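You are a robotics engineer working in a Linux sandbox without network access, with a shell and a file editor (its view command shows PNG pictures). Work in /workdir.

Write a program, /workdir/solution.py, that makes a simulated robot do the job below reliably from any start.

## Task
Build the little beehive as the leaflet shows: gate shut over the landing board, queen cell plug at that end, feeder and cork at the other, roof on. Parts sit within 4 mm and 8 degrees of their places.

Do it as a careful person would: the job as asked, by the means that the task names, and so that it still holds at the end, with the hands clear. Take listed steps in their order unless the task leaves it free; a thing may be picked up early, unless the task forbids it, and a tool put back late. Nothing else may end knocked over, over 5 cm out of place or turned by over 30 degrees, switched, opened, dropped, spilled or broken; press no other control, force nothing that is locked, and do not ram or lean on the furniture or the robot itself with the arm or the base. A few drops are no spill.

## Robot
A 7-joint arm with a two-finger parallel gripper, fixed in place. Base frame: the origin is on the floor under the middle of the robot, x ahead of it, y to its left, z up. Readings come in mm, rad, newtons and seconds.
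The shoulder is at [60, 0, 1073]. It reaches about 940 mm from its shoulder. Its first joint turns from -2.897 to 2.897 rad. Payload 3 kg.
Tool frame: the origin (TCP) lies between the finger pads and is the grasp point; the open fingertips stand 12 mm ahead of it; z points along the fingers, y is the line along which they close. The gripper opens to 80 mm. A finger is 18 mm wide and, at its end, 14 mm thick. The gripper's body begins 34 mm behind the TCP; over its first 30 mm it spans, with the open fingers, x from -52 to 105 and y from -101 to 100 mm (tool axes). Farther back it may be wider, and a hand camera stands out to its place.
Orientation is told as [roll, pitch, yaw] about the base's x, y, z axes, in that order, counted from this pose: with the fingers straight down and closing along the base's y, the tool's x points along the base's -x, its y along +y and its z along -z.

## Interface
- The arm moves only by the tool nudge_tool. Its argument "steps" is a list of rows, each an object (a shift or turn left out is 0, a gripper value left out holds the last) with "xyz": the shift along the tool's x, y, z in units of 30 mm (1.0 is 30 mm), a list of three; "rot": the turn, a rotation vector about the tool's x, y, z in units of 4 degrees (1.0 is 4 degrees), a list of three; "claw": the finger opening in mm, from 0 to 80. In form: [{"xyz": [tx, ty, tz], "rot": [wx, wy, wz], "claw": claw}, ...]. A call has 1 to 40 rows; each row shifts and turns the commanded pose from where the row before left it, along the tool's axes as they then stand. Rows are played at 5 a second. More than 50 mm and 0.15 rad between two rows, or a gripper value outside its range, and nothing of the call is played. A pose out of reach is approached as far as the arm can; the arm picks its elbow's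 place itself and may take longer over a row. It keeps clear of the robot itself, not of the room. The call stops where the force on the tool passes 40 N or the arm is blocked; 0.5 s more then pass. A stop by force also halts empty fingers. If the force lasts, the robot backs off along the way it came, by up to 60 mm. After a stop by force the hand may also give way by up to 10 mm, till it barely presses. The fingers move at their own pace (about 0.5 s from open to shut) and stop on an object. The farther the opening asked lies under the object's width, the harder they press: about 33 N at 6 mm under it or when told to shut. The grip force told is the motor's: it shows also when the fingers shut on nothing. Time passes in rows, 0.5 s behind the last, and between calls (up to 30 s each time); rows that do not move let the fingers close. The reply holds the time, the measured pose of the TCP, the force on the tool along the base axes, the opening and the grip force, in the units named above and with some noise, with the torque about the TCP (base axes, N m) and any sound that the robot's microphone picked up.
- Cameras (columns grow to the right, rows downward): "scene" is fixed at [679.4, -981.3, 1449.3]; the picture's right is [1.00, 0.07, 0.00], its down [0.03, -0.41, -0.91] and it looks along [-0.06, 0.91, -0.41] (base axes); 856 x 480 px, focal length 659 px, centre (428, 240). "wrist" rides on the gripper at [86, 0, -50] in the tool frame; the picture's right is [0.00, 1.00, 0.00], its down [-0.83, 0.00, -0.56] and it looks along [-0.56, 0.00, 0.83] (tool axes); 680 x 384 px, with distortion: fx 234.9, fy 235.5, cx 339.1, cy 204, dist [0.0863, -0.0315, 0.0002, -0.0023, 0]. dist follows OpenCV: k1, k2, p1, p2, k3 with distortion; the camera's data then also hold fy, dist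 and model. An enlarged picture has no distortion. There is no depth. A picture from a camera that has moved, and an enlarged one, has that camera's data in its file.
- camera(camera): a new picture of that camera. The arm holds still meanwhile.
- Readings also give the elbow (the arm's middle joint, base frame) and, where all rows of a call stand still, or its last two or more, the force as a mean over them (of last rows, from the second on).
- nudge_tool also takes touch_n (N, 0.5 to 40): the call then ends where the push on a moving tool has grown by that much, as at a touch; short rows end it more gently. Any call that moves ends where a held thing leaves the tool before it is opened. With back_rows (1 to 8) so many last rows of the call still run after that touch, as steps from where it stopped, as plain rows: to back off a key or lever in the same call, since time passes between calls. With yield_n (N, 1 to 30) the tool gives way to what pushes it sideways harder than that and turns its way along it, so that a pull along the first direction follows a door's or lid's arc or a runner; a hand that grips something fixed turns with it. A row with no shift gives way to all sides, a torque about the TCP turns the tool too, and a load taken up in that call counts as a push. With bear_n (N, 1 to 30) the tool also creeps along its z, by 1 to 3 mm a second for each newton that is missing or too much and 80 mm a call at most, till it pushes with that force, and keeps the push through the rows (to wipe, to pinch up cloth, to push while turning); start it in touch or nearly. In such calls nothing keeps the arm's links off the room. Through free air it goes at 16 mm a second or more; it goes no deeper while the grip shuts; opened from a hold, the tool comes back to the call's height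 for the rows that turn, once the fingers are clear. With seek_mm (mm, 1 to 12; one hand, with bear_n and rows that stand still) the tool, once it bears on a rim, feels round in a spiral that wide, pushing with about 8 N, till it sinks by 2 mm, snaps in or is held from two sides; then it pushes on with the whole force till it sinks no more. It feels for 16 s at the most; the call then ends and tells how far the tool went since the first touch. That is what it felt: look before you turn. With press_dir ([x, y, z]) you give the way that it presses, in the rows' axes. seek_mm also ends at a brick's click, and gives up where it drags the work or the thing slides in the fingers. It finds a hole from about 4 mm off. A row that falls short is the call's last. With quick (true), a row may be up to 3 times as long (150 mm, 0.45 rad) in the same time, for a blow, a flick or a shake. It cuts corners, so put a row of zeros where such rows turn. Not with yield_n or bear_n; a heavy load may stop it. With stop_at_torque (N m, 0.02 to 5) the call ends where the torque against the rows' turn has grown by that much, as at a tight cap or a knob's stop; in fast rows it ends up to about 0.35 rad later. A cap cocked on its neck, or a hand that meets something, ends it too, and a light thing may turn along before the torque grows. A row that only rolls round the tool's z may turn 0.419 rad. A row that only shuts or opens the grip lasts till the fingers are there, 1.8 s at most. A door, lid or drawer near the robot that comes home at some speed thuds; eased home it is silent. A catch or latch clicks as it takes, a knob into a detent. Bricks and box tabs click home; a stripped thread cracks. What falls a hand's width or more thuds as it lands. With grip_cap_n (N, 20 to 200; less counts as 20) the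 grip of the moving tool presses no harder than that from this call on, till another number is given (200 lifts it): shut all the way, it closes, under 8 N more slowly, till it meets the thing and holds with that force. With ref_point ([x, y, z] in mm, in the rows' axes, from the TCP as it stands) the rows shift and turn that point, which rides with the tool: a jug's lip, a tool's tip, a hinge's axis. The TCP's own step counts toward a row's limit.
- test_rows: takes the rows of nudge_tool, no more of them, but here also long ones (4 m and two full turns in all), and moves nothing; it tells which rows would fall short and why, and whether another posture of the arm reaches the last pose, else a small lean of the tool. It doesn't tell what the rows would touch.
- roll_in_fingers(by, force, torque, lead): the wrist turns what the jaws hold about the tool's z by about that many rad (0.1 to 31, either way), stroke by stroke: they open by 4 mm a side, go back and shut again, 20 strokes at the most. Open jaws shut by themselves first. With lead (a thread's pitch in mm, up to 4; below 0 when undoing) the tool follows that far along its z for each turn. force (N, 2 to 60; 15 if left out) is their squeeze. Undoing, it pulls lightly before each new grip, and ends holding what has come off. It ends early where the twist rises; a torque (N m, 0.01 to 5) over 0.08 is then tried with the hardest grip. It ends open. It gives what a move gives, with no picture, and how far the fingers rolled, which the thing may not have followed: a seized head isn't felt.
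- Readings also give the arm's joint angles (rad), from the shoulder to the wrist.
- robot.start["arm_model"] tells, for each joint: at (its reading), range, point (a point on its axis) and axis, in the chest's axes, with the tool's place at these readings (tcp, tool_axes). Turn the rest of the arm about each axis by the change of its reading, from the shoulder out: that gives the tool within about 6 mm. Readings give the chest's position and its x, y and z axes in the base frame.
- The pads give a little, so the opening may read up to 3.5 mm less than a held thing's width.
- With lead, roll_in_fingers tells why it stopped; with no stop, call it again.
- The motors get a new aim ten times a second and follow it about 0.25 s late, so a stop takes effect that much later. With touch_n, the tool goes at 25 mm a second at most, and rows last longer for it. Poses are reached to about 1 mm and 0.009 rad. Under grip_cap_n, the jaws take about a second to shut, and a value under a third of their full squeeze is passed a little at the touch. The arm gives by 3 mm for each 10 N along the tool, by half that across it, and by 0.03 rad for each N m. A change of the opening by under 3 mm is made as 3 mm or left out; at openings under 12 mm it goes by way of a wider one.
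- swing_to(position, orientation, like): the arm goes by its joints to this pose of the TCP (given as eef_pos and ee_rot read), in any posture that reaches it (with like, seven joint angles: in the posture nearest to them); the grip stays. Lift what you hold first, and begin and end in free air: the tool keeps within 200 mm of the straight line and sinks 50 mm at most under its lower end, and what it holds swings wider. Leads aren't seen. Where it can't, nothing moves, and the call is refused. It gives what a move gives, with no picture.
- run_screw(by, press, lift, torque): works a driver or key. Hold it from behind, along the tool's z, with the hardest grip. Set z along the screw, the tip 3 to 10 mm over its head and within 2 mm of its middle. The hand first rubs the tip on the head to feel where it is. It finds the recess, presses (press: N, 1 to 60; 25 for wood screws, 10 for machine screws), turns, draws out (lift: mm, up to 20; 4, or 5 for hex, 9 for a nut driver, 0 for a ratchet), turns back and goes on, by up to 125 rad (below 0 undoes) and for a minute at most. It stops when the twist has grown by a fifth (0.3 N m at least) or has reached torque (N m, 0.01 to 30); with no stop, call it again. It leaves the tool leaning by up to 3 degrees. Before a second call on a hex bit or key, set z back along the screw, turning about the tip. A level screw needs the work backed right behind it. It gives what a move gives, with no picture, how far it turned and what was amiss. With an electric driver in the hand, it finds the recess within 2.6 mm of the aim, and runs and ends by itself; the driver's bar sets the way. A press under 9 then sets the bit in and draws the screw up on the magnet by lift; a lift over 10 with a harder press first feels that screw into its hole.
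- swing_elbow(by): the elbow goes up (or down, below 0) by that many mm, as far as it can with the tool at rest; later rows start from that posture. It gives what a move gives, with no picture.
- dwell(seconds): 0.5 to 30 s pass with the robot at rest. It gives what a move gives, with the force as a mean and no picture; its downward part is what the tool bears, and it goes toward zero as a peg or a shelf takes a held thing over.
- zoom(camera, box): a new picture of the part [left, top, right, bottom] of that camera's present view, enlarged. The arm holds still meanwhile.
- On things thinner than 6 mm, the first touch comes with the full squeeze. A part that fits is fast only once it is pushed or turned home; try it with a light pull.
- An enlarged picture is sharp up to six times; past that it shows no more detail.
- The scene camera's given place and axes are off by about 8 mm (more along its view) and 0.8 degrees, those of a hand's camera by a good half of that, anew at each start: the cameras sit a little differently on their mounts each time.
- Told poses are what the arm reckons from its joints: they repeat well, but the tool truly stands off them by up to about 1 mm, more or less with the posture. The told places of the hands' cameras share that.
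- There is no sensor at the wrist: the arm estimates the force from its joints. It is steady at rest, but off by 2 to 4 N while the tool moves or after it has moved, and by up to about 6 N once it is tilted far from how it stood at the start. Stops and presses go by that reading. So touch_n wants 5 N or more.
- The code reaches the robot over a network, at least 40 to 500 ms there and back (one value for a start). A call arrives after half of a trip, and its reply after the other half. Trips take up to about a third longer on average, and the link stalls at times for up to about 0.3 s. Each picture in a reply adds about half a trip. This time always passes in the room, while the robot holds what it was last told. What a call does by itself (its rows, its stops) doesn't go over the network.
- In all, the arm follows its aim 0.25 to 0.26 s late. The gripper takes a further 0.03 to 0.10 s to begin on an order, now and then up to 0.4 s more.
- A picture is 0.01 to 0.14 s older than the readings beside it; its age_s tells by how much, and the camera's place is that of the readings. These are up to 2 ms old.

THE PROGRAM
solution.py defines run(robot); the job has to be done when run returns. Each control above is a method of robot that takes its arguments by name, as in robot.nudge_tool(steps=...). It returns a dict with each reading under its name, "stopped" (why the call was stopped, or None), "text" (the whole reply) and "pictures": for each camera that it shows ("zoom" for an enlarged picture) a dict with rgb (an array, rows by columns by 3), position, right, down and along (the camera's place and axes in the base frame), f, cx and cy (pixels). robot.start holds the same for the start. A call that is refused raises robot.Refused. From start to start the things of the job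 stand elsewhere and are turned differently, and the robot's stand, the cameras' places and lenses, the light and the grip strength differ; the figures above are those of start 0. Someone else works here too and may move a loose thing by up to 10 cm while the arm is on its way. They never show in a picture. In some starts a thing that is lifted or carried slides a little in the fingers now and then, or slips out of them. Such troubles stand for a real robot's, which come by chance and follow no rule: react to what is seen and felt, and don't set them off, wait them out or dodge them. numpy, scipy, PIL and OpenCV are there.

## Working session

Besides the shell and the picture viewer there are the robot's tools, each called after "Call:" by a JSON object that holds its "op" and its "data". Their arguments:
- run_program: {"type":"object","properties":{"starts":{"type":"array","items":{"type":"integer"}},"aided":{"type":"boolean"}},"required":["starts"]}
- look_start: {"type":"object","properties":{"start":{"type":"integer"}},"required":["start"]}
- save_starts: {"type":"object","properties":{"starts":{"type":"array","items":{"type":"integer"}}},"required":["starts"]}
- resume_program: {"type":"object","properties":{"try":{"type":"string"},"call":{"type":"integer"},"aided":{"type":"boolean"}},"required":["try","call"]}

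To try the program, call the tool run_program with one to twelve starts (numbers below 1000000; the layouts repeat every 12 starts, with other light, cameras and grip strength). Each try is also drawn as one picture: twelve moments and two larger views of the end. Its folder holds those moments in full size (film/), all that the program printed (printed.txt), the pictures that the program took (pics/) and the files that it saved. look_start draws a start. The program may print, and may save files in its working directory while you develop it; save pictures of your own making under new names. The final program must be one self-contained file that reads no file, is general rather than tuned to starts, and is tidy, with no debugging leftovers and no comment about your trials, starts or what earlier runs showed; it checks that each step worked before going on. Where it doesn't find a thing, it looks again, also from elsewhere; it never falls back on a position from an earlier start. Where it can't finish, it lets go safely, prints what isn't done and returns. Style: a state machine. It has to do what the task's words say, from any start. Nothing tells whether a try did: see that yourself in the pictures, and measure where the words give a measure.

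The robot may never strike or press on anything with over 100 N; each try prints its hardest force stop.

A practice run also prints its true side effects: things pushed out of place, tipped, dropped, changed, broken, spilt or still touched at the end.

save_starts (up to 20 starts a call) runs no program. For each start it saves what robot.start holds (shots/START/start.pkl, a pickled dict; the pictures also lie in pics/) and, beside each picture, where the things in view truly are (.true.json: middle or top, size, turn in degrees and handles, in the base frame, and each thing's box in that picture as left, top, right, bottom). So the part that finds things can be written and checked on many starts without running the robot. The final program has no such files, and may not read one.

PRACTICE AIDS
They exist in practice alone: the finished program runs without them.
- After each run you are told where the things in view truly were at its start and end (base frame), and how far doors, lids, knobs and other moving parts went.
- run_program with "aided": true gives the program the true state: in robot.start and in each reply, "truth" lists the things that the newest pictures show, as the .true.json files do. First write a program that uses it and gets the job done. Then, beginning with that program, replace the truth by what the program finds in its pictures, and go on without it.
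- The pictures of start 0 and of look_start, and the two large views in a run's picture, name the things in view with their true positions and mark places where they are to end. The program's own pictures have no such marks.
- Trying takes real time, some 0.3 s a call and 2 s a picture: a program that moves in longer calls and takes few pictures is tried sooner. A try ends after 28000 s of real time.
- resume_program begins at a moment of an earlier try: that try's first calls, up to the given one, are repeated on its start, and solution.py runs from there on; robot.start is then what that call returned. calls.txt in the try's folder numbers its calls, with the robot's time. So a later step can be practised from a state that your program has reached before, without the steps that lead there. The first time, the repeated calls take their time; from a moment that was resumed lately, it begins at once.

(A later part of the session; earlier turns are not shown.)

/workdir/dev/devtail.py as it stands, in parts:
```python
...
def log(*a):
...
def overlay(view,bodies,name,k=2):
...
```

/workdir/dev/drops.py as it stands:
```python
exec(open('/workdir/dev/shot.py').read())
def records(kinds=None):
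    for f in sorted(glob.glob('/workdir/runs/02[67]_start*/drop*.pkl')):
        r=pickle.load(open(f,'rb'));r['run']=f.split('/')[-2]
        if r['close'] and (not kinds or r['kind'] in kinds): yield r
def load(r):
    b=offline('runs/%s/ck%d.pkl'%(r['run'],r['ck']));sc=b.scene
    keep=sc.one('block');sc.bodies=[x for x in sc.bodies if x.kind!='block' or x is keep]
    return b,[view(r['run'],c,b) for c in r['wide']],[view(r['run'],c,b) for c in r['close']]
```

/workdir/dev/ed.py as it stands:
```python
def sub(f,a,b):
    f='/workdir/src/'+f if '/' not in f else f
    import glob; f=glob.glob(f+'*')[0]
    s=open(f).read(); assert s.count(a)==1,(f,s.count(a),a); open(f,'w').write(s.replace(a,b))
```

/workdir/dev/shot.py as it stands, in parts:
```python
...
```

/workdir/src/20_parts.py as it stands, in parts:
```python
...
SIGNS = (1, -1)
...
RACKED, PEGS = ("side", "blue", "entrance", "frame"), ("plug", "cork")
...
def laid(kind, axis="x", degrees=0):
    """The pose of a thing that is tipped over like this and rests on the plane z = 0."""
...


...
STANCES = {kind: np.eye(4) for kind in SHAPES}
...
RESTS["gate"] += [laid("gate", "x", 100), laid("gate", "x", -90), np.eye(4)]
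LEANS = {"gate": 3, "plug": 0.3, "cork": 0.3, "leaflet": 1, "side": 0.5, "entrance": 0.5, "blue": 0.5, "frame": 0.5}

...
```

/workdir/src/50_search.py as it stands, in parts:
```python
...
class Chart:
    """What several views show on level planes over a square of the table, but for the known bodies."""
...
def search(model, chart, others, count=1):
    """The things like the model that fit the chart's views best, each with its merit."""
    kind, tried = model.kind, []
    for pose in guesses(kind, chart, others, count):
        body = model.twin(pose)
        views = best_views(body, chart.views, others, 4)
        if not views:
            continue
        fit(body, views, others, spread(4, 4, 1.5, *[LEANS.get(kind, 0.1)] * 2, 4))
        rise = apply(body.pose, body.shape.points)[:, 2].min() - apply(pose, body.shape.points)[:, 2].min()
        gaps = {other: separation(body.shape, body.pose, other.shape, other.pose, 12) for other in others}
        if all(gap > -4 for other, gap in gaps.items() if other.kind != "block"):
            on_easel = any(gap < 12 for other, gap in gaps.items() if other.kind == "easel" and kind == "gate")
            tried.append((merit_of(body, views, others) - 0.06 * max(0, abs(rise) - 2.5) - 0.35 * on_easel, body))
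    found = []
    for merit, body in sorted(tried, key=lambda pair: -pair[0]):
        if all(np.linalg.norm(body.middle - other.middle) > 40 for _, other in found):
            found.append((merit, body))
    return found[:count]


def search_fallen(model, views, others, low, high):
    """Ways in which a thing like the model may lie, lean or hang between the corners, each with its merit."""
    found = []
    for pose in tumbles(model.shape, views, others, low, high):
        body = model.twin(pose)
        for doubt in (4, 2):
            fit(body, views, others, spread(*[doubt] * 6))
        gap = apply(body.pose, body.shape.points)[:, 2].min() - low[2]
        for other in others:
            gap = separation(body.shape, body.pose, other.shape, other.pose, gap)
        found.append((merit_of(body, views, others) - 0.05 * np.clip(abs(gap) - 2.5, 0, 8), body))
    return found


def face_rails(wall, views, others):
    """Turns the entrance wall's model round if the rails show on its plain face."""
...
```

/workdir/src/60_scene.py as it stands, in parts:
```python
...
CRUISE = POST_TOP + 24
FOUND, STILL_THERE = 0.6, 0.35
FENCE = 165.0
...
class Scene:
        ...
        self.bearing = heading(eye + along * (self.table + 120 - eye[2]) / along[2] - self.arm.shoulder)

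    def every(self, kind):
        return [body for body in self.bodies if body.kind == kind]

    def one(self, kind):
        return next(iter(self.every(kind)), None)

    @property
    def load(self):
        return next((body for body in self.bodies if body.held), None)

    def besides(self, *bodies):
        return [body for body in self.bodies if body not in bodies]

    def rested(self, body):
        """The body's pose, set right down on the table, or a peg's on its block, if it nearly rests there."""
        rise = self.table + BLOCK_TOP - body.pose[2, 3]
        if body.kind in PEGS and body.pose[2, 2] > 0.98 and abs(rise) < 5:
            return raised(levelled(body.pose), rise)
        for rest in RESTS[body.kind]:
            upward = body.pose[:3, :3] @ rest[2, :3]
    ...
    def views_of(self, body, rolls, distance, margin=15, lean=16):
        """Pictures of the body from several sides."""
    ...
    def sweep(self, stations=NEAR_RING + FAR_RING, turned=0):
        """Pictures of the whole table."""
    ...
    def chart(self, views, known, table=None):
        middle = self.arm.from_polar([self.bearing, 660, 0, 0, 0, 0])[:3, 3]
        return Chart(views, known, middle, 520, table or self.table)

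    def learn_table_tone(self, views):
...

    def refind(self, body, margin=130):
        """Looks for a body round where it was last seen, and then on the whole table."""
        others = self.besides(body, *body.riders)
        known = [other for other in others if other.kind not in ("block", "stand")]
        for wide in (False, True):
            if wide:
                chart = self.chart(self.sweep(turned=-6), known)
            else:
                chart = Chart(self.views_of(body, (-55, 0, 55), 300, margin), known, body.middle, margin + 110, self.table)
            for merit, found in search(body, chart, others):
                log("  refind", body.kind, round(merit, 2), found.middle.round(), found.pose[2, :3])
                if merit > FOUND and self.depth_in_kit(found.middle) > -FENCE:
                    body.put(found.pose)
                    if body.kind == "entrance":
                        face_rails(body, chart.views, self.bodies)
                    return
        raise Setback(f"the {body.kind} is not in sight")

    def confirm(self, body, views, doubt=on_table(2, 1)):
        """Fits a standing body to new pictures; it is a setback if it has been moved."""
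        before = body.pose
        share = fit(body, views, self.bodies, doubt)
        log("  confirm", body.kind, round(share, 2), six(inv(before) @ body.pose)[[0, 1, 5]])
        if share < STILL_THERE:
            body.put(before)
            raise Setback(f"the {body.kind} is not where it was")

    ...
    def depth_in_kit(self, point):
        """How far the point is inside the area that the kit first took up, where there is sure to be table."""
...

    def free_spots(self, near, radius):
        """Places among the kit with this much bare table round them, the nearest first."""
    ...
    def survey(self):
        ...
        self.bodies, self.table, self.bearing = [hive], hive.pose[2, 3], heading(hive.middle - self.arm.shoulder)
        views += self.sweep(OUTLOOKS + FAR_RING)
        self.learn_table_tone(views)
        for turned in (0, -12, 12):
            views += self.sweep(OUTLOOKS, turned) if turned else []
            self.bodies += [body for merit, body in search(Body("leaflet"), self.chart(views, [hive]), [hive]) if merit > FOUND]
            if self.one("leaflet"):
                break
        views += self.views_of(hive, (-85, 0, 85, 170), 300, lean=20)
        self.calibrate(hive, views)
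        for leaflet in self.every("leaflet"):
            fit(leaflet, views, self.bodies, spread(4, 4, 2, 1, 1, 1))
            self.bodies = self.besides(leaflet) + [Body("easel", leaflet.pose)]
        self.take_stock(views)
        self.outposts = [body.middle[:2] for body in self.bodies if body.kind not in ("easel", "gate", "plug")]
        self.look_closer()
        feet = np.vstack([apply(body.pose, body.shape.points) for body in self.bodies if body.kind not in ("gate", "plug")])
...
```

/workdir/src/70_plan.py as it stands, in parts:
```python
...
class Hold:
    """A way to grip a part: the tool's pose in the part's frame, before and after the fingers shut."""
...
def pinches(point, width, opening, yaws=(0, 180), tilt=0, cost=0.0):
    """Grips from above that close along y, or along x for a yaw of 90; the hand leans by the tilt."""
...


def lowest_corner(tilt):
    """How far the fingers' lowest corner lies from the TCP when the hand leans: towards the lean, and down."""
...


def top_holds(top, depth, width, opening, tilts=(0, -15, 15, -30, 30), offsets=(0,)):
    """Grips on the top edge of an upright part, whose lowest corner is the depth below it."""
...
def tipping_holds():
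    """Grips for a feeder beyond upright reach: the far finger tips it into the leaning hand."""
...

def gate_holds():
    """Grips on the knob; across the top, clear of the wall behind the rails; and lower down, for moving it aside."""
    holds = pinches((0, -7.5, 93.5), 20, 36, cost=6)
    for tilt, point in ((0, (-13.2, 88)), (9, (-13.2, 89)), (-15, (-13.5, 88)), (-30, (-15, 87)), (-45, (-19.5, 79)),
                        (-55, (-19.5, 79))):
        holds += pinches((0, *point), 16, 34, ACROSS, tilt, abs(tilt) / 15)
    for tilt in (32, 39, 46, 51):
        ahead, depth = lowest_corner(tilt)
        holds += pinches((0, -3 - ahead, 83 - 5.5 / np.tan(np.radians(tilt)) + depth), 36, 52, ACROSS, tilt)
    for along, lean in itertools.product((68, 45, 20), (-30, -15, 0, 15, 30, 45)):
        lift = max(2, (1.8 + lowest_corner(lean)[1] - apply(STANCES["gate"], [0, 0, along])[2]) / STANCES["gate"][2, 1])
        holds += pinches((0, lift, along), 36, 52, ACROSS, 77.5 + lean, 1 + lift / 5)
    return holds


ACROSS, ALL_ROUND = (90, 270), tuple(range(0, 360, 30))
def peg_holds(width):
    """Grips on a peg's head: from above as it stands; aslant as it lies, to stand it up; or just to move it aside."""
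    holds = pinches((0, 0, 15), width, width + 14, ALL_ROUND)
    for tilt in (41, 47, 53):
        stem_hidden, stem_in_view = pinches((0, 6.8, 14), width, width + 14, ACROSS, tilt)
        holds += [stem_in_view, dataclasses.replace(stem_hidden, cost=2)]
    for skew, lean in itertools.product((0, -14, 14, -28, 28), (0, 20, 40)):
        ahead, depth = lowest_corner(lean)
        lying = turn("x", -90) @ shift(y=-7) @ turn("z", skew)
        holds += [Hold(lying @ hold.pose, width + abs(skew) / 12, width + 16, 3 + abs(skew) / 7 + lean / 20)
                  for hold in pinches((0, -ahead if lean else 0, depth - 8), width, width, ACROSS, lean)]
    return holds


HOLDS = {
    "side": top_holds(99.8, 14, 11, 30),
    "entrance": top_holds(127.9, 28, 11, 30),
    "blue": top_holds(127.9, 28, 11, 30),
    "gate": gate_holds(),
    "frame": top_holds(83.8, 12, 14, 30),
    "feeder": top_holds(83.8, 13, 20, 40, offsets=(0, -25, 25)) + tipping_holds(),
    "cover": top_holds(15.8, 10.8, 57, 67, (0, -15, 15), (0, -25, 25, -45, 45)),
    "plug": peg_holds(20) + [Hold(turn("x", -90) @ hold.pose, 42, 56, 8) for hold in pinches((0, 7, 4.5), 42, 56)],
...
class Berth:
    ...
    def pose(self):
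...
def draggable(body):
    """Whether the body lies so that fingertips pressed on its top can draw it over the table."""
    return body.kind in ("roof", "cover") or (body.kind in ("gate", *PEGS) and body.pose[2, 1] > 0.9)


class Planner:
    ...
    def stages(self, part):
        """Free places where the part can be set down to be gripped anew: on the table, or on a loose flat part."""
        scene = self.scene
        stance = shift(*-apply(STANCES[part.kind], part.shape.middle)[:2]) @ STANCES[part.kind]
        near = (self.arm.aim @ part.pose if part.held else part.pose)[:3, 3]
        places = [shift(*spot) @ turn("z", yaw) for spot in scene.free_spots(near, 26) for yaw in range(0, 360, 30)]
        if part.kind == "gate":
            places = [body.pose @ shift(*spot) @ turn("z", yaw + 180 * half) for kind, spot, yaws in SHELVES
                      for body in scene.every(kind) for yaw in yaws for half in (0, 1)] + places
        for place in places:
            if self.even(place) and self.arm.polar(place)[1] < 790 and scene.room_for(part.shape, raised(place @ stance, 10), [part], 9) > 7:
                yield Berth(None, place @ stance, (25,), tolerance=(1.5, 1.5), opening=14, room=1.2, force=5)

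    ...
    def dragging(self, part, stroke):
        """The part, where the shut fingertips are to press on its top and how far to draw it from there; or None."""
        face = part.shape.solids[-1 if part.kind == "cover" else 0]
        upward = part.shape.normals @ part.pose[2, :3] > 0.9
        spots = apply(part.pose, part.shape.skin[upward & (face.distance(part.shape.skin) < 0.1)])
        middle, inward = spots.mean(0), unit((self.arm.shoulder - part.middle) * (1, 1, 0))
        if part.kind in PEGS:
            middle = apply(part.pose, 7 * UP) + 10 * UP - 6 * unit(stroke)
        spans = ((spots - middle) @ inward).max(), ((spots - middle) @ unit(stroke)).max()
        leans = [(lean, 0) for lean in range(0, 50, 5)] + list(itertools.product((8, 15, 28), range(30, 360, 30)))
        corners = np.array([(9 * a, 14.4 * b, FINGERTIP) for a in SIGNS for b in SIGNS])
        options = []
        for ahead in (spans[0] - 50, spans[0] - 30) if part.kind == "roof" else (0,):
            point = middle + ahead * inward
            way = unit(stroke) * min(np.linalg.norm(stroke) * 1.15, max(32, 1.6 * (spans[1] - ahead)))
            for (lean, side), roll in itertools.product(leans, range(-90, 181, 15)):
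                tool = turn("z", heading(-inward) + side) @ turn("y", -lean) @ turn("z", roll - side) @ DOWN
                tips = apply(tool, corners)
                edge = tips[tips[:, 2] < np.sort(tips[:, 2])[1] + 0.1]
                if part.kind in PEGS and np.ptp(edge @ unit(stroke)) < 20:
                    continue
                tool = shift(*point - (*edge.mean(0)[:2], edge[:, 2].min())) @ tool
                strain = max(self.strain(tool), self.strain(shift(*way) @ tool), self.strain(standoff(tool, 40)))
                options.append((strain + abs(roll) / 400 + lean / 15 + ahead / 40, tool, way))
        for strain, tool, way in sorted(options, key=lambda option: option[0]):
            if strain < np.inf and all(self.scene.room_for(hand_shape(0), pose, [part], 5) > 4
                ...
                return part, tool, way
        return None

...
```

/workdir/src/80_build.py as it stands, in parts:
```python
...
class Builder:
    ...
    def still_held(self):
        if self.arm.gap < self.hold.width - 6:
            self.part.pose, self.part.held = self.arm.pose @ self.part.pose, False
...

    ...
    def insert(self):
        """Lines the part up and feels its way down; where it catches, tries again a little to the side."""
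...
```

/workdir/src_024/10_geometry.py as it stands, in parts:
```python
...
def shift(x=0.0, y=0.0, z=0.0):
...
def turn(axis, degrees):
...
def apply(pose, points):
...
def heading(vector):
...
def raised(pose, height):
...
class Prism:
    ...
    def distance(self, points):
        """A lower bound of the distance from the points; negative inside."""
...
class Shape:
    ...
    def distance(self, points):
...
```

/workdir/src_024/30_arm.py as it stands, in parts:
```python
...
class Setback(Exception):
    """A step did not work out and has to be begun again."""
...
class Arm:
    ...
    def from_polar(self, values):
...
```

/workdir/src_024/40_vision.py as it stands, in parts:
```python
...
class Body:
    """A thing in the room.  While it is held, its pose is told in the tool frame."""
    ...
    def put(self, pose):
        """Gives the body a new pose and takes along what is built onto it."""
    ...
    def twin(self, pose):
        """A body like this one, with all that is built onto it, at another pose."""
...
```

View /tmp/m.png

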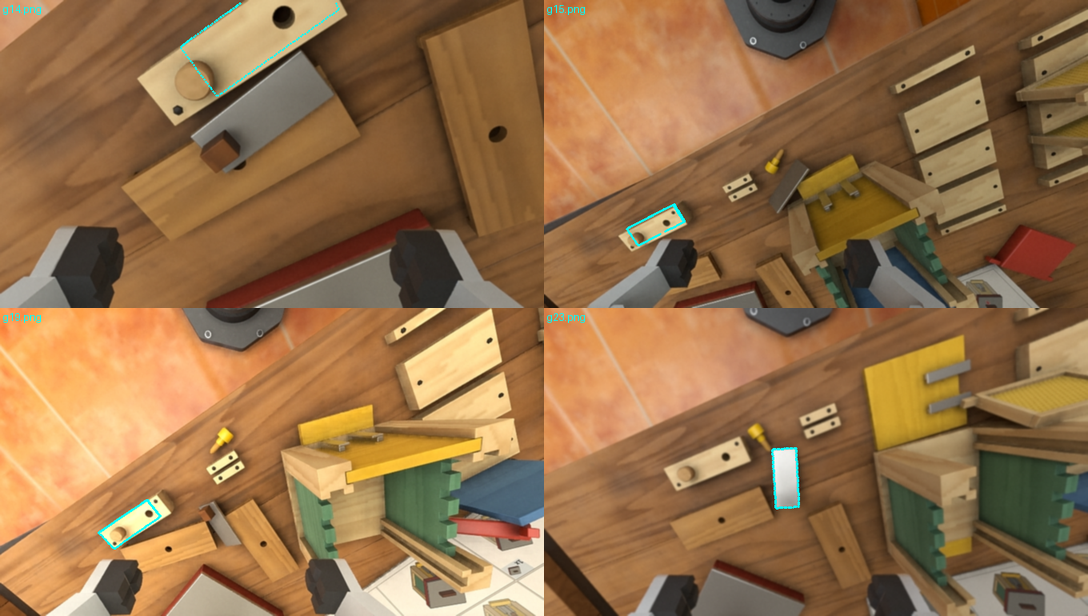

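```bash
cd /workdir; cat > /tmp/e.py <<'E'
import sys,re; sys.path.insert(0,'/workdir/dev')
from ed import sub
sub('50_','''if other.kind != "block"):''','''if other.kind != "block" or kind not in PEGS):''')
sub('50_','''        gap = apply(body.pose, body.shape.points)[:, 2].min() - low[2]
''','''        if body.kind in PEGS:
            body.pose = body.pose @ turn("z", heading(body.pose[2]) - 90)
        if body.kind == "blue" and body.pose[2, 2] < 0:
            body.pose = body.pose @ shift(z=body.shape.high[2]) @ turn("x", 180)
        gap = apply(body.pose, body.shape.points)[:, 2].min() - low[2]
''')
p='/workdir/src/60_scene.py';s=open(p).read()
a=s.index('    def refind(');b=s.index('    def confirm(')
s=s[:a]+'''    def sightings(self, body, views, middle, half):
        """Where the views may show the body, at rest or fallen, within so far of the middle; the likeliest first."""
        others = self.besides(body, *body.riders)
        known = [other for other in others if other.kind not in ("block", "stand")]
        found = search(body, Chart(views, known, middle, half + 60, self.table), others, 3)
        if body.kind != "hive":
            top = middle[2] + 50 if half < 100 else self.table + CRUISE
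            found += search_fallen(body, views, others, np.r_[middle[:2] - half, self.table], np.r_[middle[:2] + half, top])
        return sorted((pair for pair in found if self.depth_in_kit(pair[1].middle) > -FENCE), key=lambda pair: -pair[0])

    def leads(self, body):
        """Yields likely poses of a lost body: round where it was last seen, and then on the whole table."""
        below = body.twin(raised(body.pose, min(0, self.table + 60 - body.middle[2])))
        for near in (True, False):
            views = self.views_of(below, (-70, 0, 70), 300, 130) if near else self.sweep(turned=-6)
            places = []
            for merit, lead in self.sightings(body, views, *((below.middle, 220) if near else (self.middle, 460))):
                if merit > STILL_THERE and len(places) < 3 and all(np.linalg.norm(lead.middle - place) > 60 for place in places):
                    places.append(lead.middle)
                    yield lead

    def refind(self, body):
        """Finds a body that has been moved or has fallen; each lead gets a close look from all sides."""
        results = []
        for lead in self.leads(body):
            views = self.views_of(lead, ALL_SIDES, 170 + 0.8 * body.shape.radius, 45, 12)
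            results += [(merit, found, views) for merit, found in self.sightings(body, views, lead.middle, 55)[:1]]
            log("  refind", body.kind, lead.middle.round(), *[(round(m, 2), f.middle.round(), f.pose[2, :3]) for m, f, _ in results[-1:]])
            if results and results[-1][0] > CERTAIN:
                break
        merit, found, views = max(results, key=lambda result: result[0], default=(0, None, None))
        if merit < FOUND:
            raise Setback(f"the {body.kind} is not in sight")
        body.put(found.pose)
        if body.kind == "entrance":
            face_rails(body, views, self.bodies)
        overlay(views[-1], self.bodies, "refind_" + body.kind)

'''+s[b:]
open(p,'w').write(s)
sub('60_','FOUND, STILL_THERE = 0.6, 0.35','CERTAIN, FOUND, STILL_THERE = 0.78, 0.6, 0.35\nALL_SIDES = (-85, 0, 85, 170)')
sub('60_','self.views_of(hive, (-85, 0, 85, 170), 300, lean=20)','self.views_of(hive, ALL_SIDES, 300, lean=20)')
sub('60_','''        middle = self.arm.from_polar([self.bearing, 660, 0, 0, 0, 0])[:3, 3]
        return Chart(views, known, middle, 520, table or self.table)
''','''        return Chart(views, known, self.middle, 520, table or self.table)
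''')
sub('60_','''    @property
    def load(self):''','''    @property
    def middle(self):
        return self.arm.from_polar([self.bearing, 660, self.table, 0, 0, 0])[:3, 3]

    @property
    def load(self):''')
sub('70_','''def gate_holds():''','''def corner_holds(length, height, width):
    """Grips on the faces at a plate's corners, by which it is turned a quarter round in its own plane."""
    holds = []
    for side, end, tilt in itertools.product(SIGNS, SIGNS, (30, 45, 60)):
        point = side * (length / 2 - 9), 0, height / 2 + end * (height / 2 - 9)
        holds += pinches(point, width, width + 16, tilt=side * (90 - end * tilt), cost=8)
    return holds


def ear_holds(length, width):
    """Grips across an ear of a part that lies on its face, by which it is stood on its other end."""
    holds = []
    for side, face, lean in itertools.product(SIGNS, SIGNS, (30, 45, 58)):
        ahead, depth = lowest_corner(lean)
        point = side * (length / 2 + 2 + 18 * np.cos(np.radians(lean)) - ahead), 0, depth + 1.8 - width / 2
        holds += [Hold(shift(z=80) @ turn("x", 90 * face) @ hold.pose, 8, 22, 8) for hold in pinches(point, 8, 22, tilt=side * lean)]
    return holds


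def bar_holds():
    """Grips across the side bar of a frame that lies or leans, by which it is stood upright."""
    holds = []
    for side, face, lean in itertools.product(SIGNS, SIGNS, (30, 45, 58)):
        holds += pinches((52 * side, face * (2.7 + lowest_corner(lean)[1]), 60), 6, 20, ACROSS, face * (90 - lean), 10)
    return holds


def gate_holds():''')
sub('70_','''    for skew, lean in itertools.product((0, -14, 14, -28, 28), (0, 20, 40)):''','''    holds += pinches((0, 2, -2), width, width + 14, ACROSS, 135, 8)
    for skew, lean in itertools.product((0, -14, 14, -28, 28), (0, 20, 40)):''')
sub('70_','''    "side": top_holds(99.8, 14, 11, 30),
    "entrance": top_holds(127.9, 28, 11, 30),
    "blue": top_holds(127.9, 28, 11, 30),
    "gate": gate_holds(),
    "frame": top_holds(83.8, 12, 14, 30),
    "feeder": top_holds(83.8, 13, 20, 40, offsets=(0, -25, 25)) + tipping_holds(),
''','''    "side": top_holds(99.8, 14, 11, 30) + corner_holds(129, 99.8, 11),
    "entrance": top_holds(127.9, 28, 11, 30) + corner_holds(113, 127.9, 11),
    "blue": top_holds(127.9, 28, 11, 30) + corner_holds(113, 127.9, 11),
    "gate": gate_holds(),
    "frame": top_holds(83.8, 12, 14, 30) + corner_holds(110, 83.8, 14) + ear_holds(110, 14) + bar_holds(),
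    "feeder": top_holds(83.8, 13, 20, 40, offsets=(0, -25, 25)) + tipping_holds() + corner_holds(99.4, 83.8, 20) + ear_holds(99.4, 19.4),
''')
sub('70_','''        stance = shift(*-apply(STANCES[part.kind], part.shape.middle)[:2]) @ STANCES[part.kind]
''','''        stances = [STANCES[part.kind]]
        if part.kind in ON_END and abs(upward) < 0.9 or upward < -0.5:
            stances += [laid(part.kind, "y", ON_END.get(part.kind, 90) * side) for side in SIGNS]
''')
sub('70_','''        near = (self.arm.aim @ part.pose if part.held else part.pose)[:3, 3]
''','')
sub('70_','''        scene = self.scene
        stances = [STANCES''','''        scene, pose = self.scene, self.arm.aim @ part.pose if part.held else self.scene.rested(part)
        stances = [STANCES''')
sub('70_','''        if part.kind in ON_END and abs(upward) < 0.9 or upward < -0.5:
            stances += [laid(part.kind, "y", ON_END.get(part.kind, 90) * side) for side in SIGNS]
''','''        if part.kind in ON_END and pose[2, 2] < 0.9:
            stances += [laid(part.kind, "y", ON_END[part.kind] * side) for side in SIGNS]
        stances = [shift(*-apply(stance, part.shape.middle)[:2]) @ stance for stance in stances]
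''')
sub('70_','self.arm.aim @ part.pose if part.held else self.scene.rested(part)','self.arm.aim @ part.pose if part.held else part.pose')
sub('70_','scene.free_spots(near, 26)','scene.free_spots(pose[:3, 3], 26)')
sub('70_','''        for place in places:
            if self.even''','''        for place, stance in itertools.product(places, stances):
            if self.even''')
sub('20_','''LEANS = {''','''ON_END = {"side": 90, "entrance": 90, "blue": 90, "frame": 78.1, "feeder": 74.4}
LEANS = {''')
sub('70_','''    return body.kind in ("roof", "cover") or (body.kind in ("gate", *PEGS) and body.pose[2, 1] > 0.9)
''','''    if body.kind in ("roof", "cover"):
        return body.pose[2, 2] > 0.9
    return body.kind in HOLDS and abs(body.pose[2, 1]) > 0.9
''')
sub('70_','''        face = part.shape.solids[-1 if part.kind == "cover" else 0]
        upward = part.shape.normals @ part.pose[2, :3] > 0.9
        spots = apply(part.pose, part.shape.skin[upward & (face.distance(part.shape.skin) < 0.1)])
''','''        upward = part.shape.normals @ part.pose[2, :3] > 0.9
        levels = np.round((part.shape.skin * part.shape.normals).sum(1), 1)
        level = max(set(levels[upward]), key=lambda value: (levels[upward] == value).sum() + value)
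        spots = apply(part.pose, part.shape.skin[upward & (levels == level)])
''')
sub('80_','''        if self.arm.gap < self.hold.width - 6:''','''        if self.arm.gap < max(self.hold.width - 6, 1.5):''')
E
python3 /tmp/e.py; cat > /tmp/t7.py <<'E'
exec(open('/workdir/dev/drops.py').read())
out={}
for r in records(sys.argv[1].split(',')):
    b,wide,close=load(r);sc=b.scene;x=Body(r['kind'])
    f=sc.sightings(x,close,r['true']+(10,-10,0),55)
    if f and np.linalg.norm(f[0][1].middle-r['true'])<4: pickle.dump(f[0][1].pose,open('/workdir/runs/%s/pose%d.pkl'%(r['run'],r['ck']),'wb'))
    else: print('miss',r['run'],r['kind'],f and round(f[0][0],2),flush=True)
E
export OMP_NUM_THREADS=1; timeout 575 python3 /tmp/t7.py side,blue,entrance,frame,feeder,cover > /tmp/a.txt 2>&1 & timeout 575 python3 /tmp/t7.py gate,plug,cork > /tmp/b.txt 2>&1; wait; cat /tmp/a.txt /tmp/b.txt; ls runs/02[67]*/pose*.pkl | wc -l
```

```text
miss 027_start16 frame 0.71
miss 027_start15 cork 0.34
miss 027_start20 cork 0.43
miss 027_start23 cork 0.68
57
```

```bash
cd /workdir; ls; wc -l src/*.py; ls dev
```

```text
__pycache__
dev
lg
lgs
mk
pics
runs
shots
solution.py
src
src_023
src_024
start0
   228 src/10_geometry.py
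   132 src/20_parts.py
   176 src/30_arm.py
   292 src/40_vision.py
   291 src/50_search.py
   373 src/60_scene.py
   364 src/70_plan.py
   462 src/80_build.py
  2318 total
L
L2
ba.py
base0.py
cmp.py
devtail.py
dropdata.py
drops.py
dry.py
ed.py
fits.pkl
gdry.py
grips.py
meas.py
meas2.py
mont.py
off.py
rec.py
rect.py
shot.py
sim.py
```

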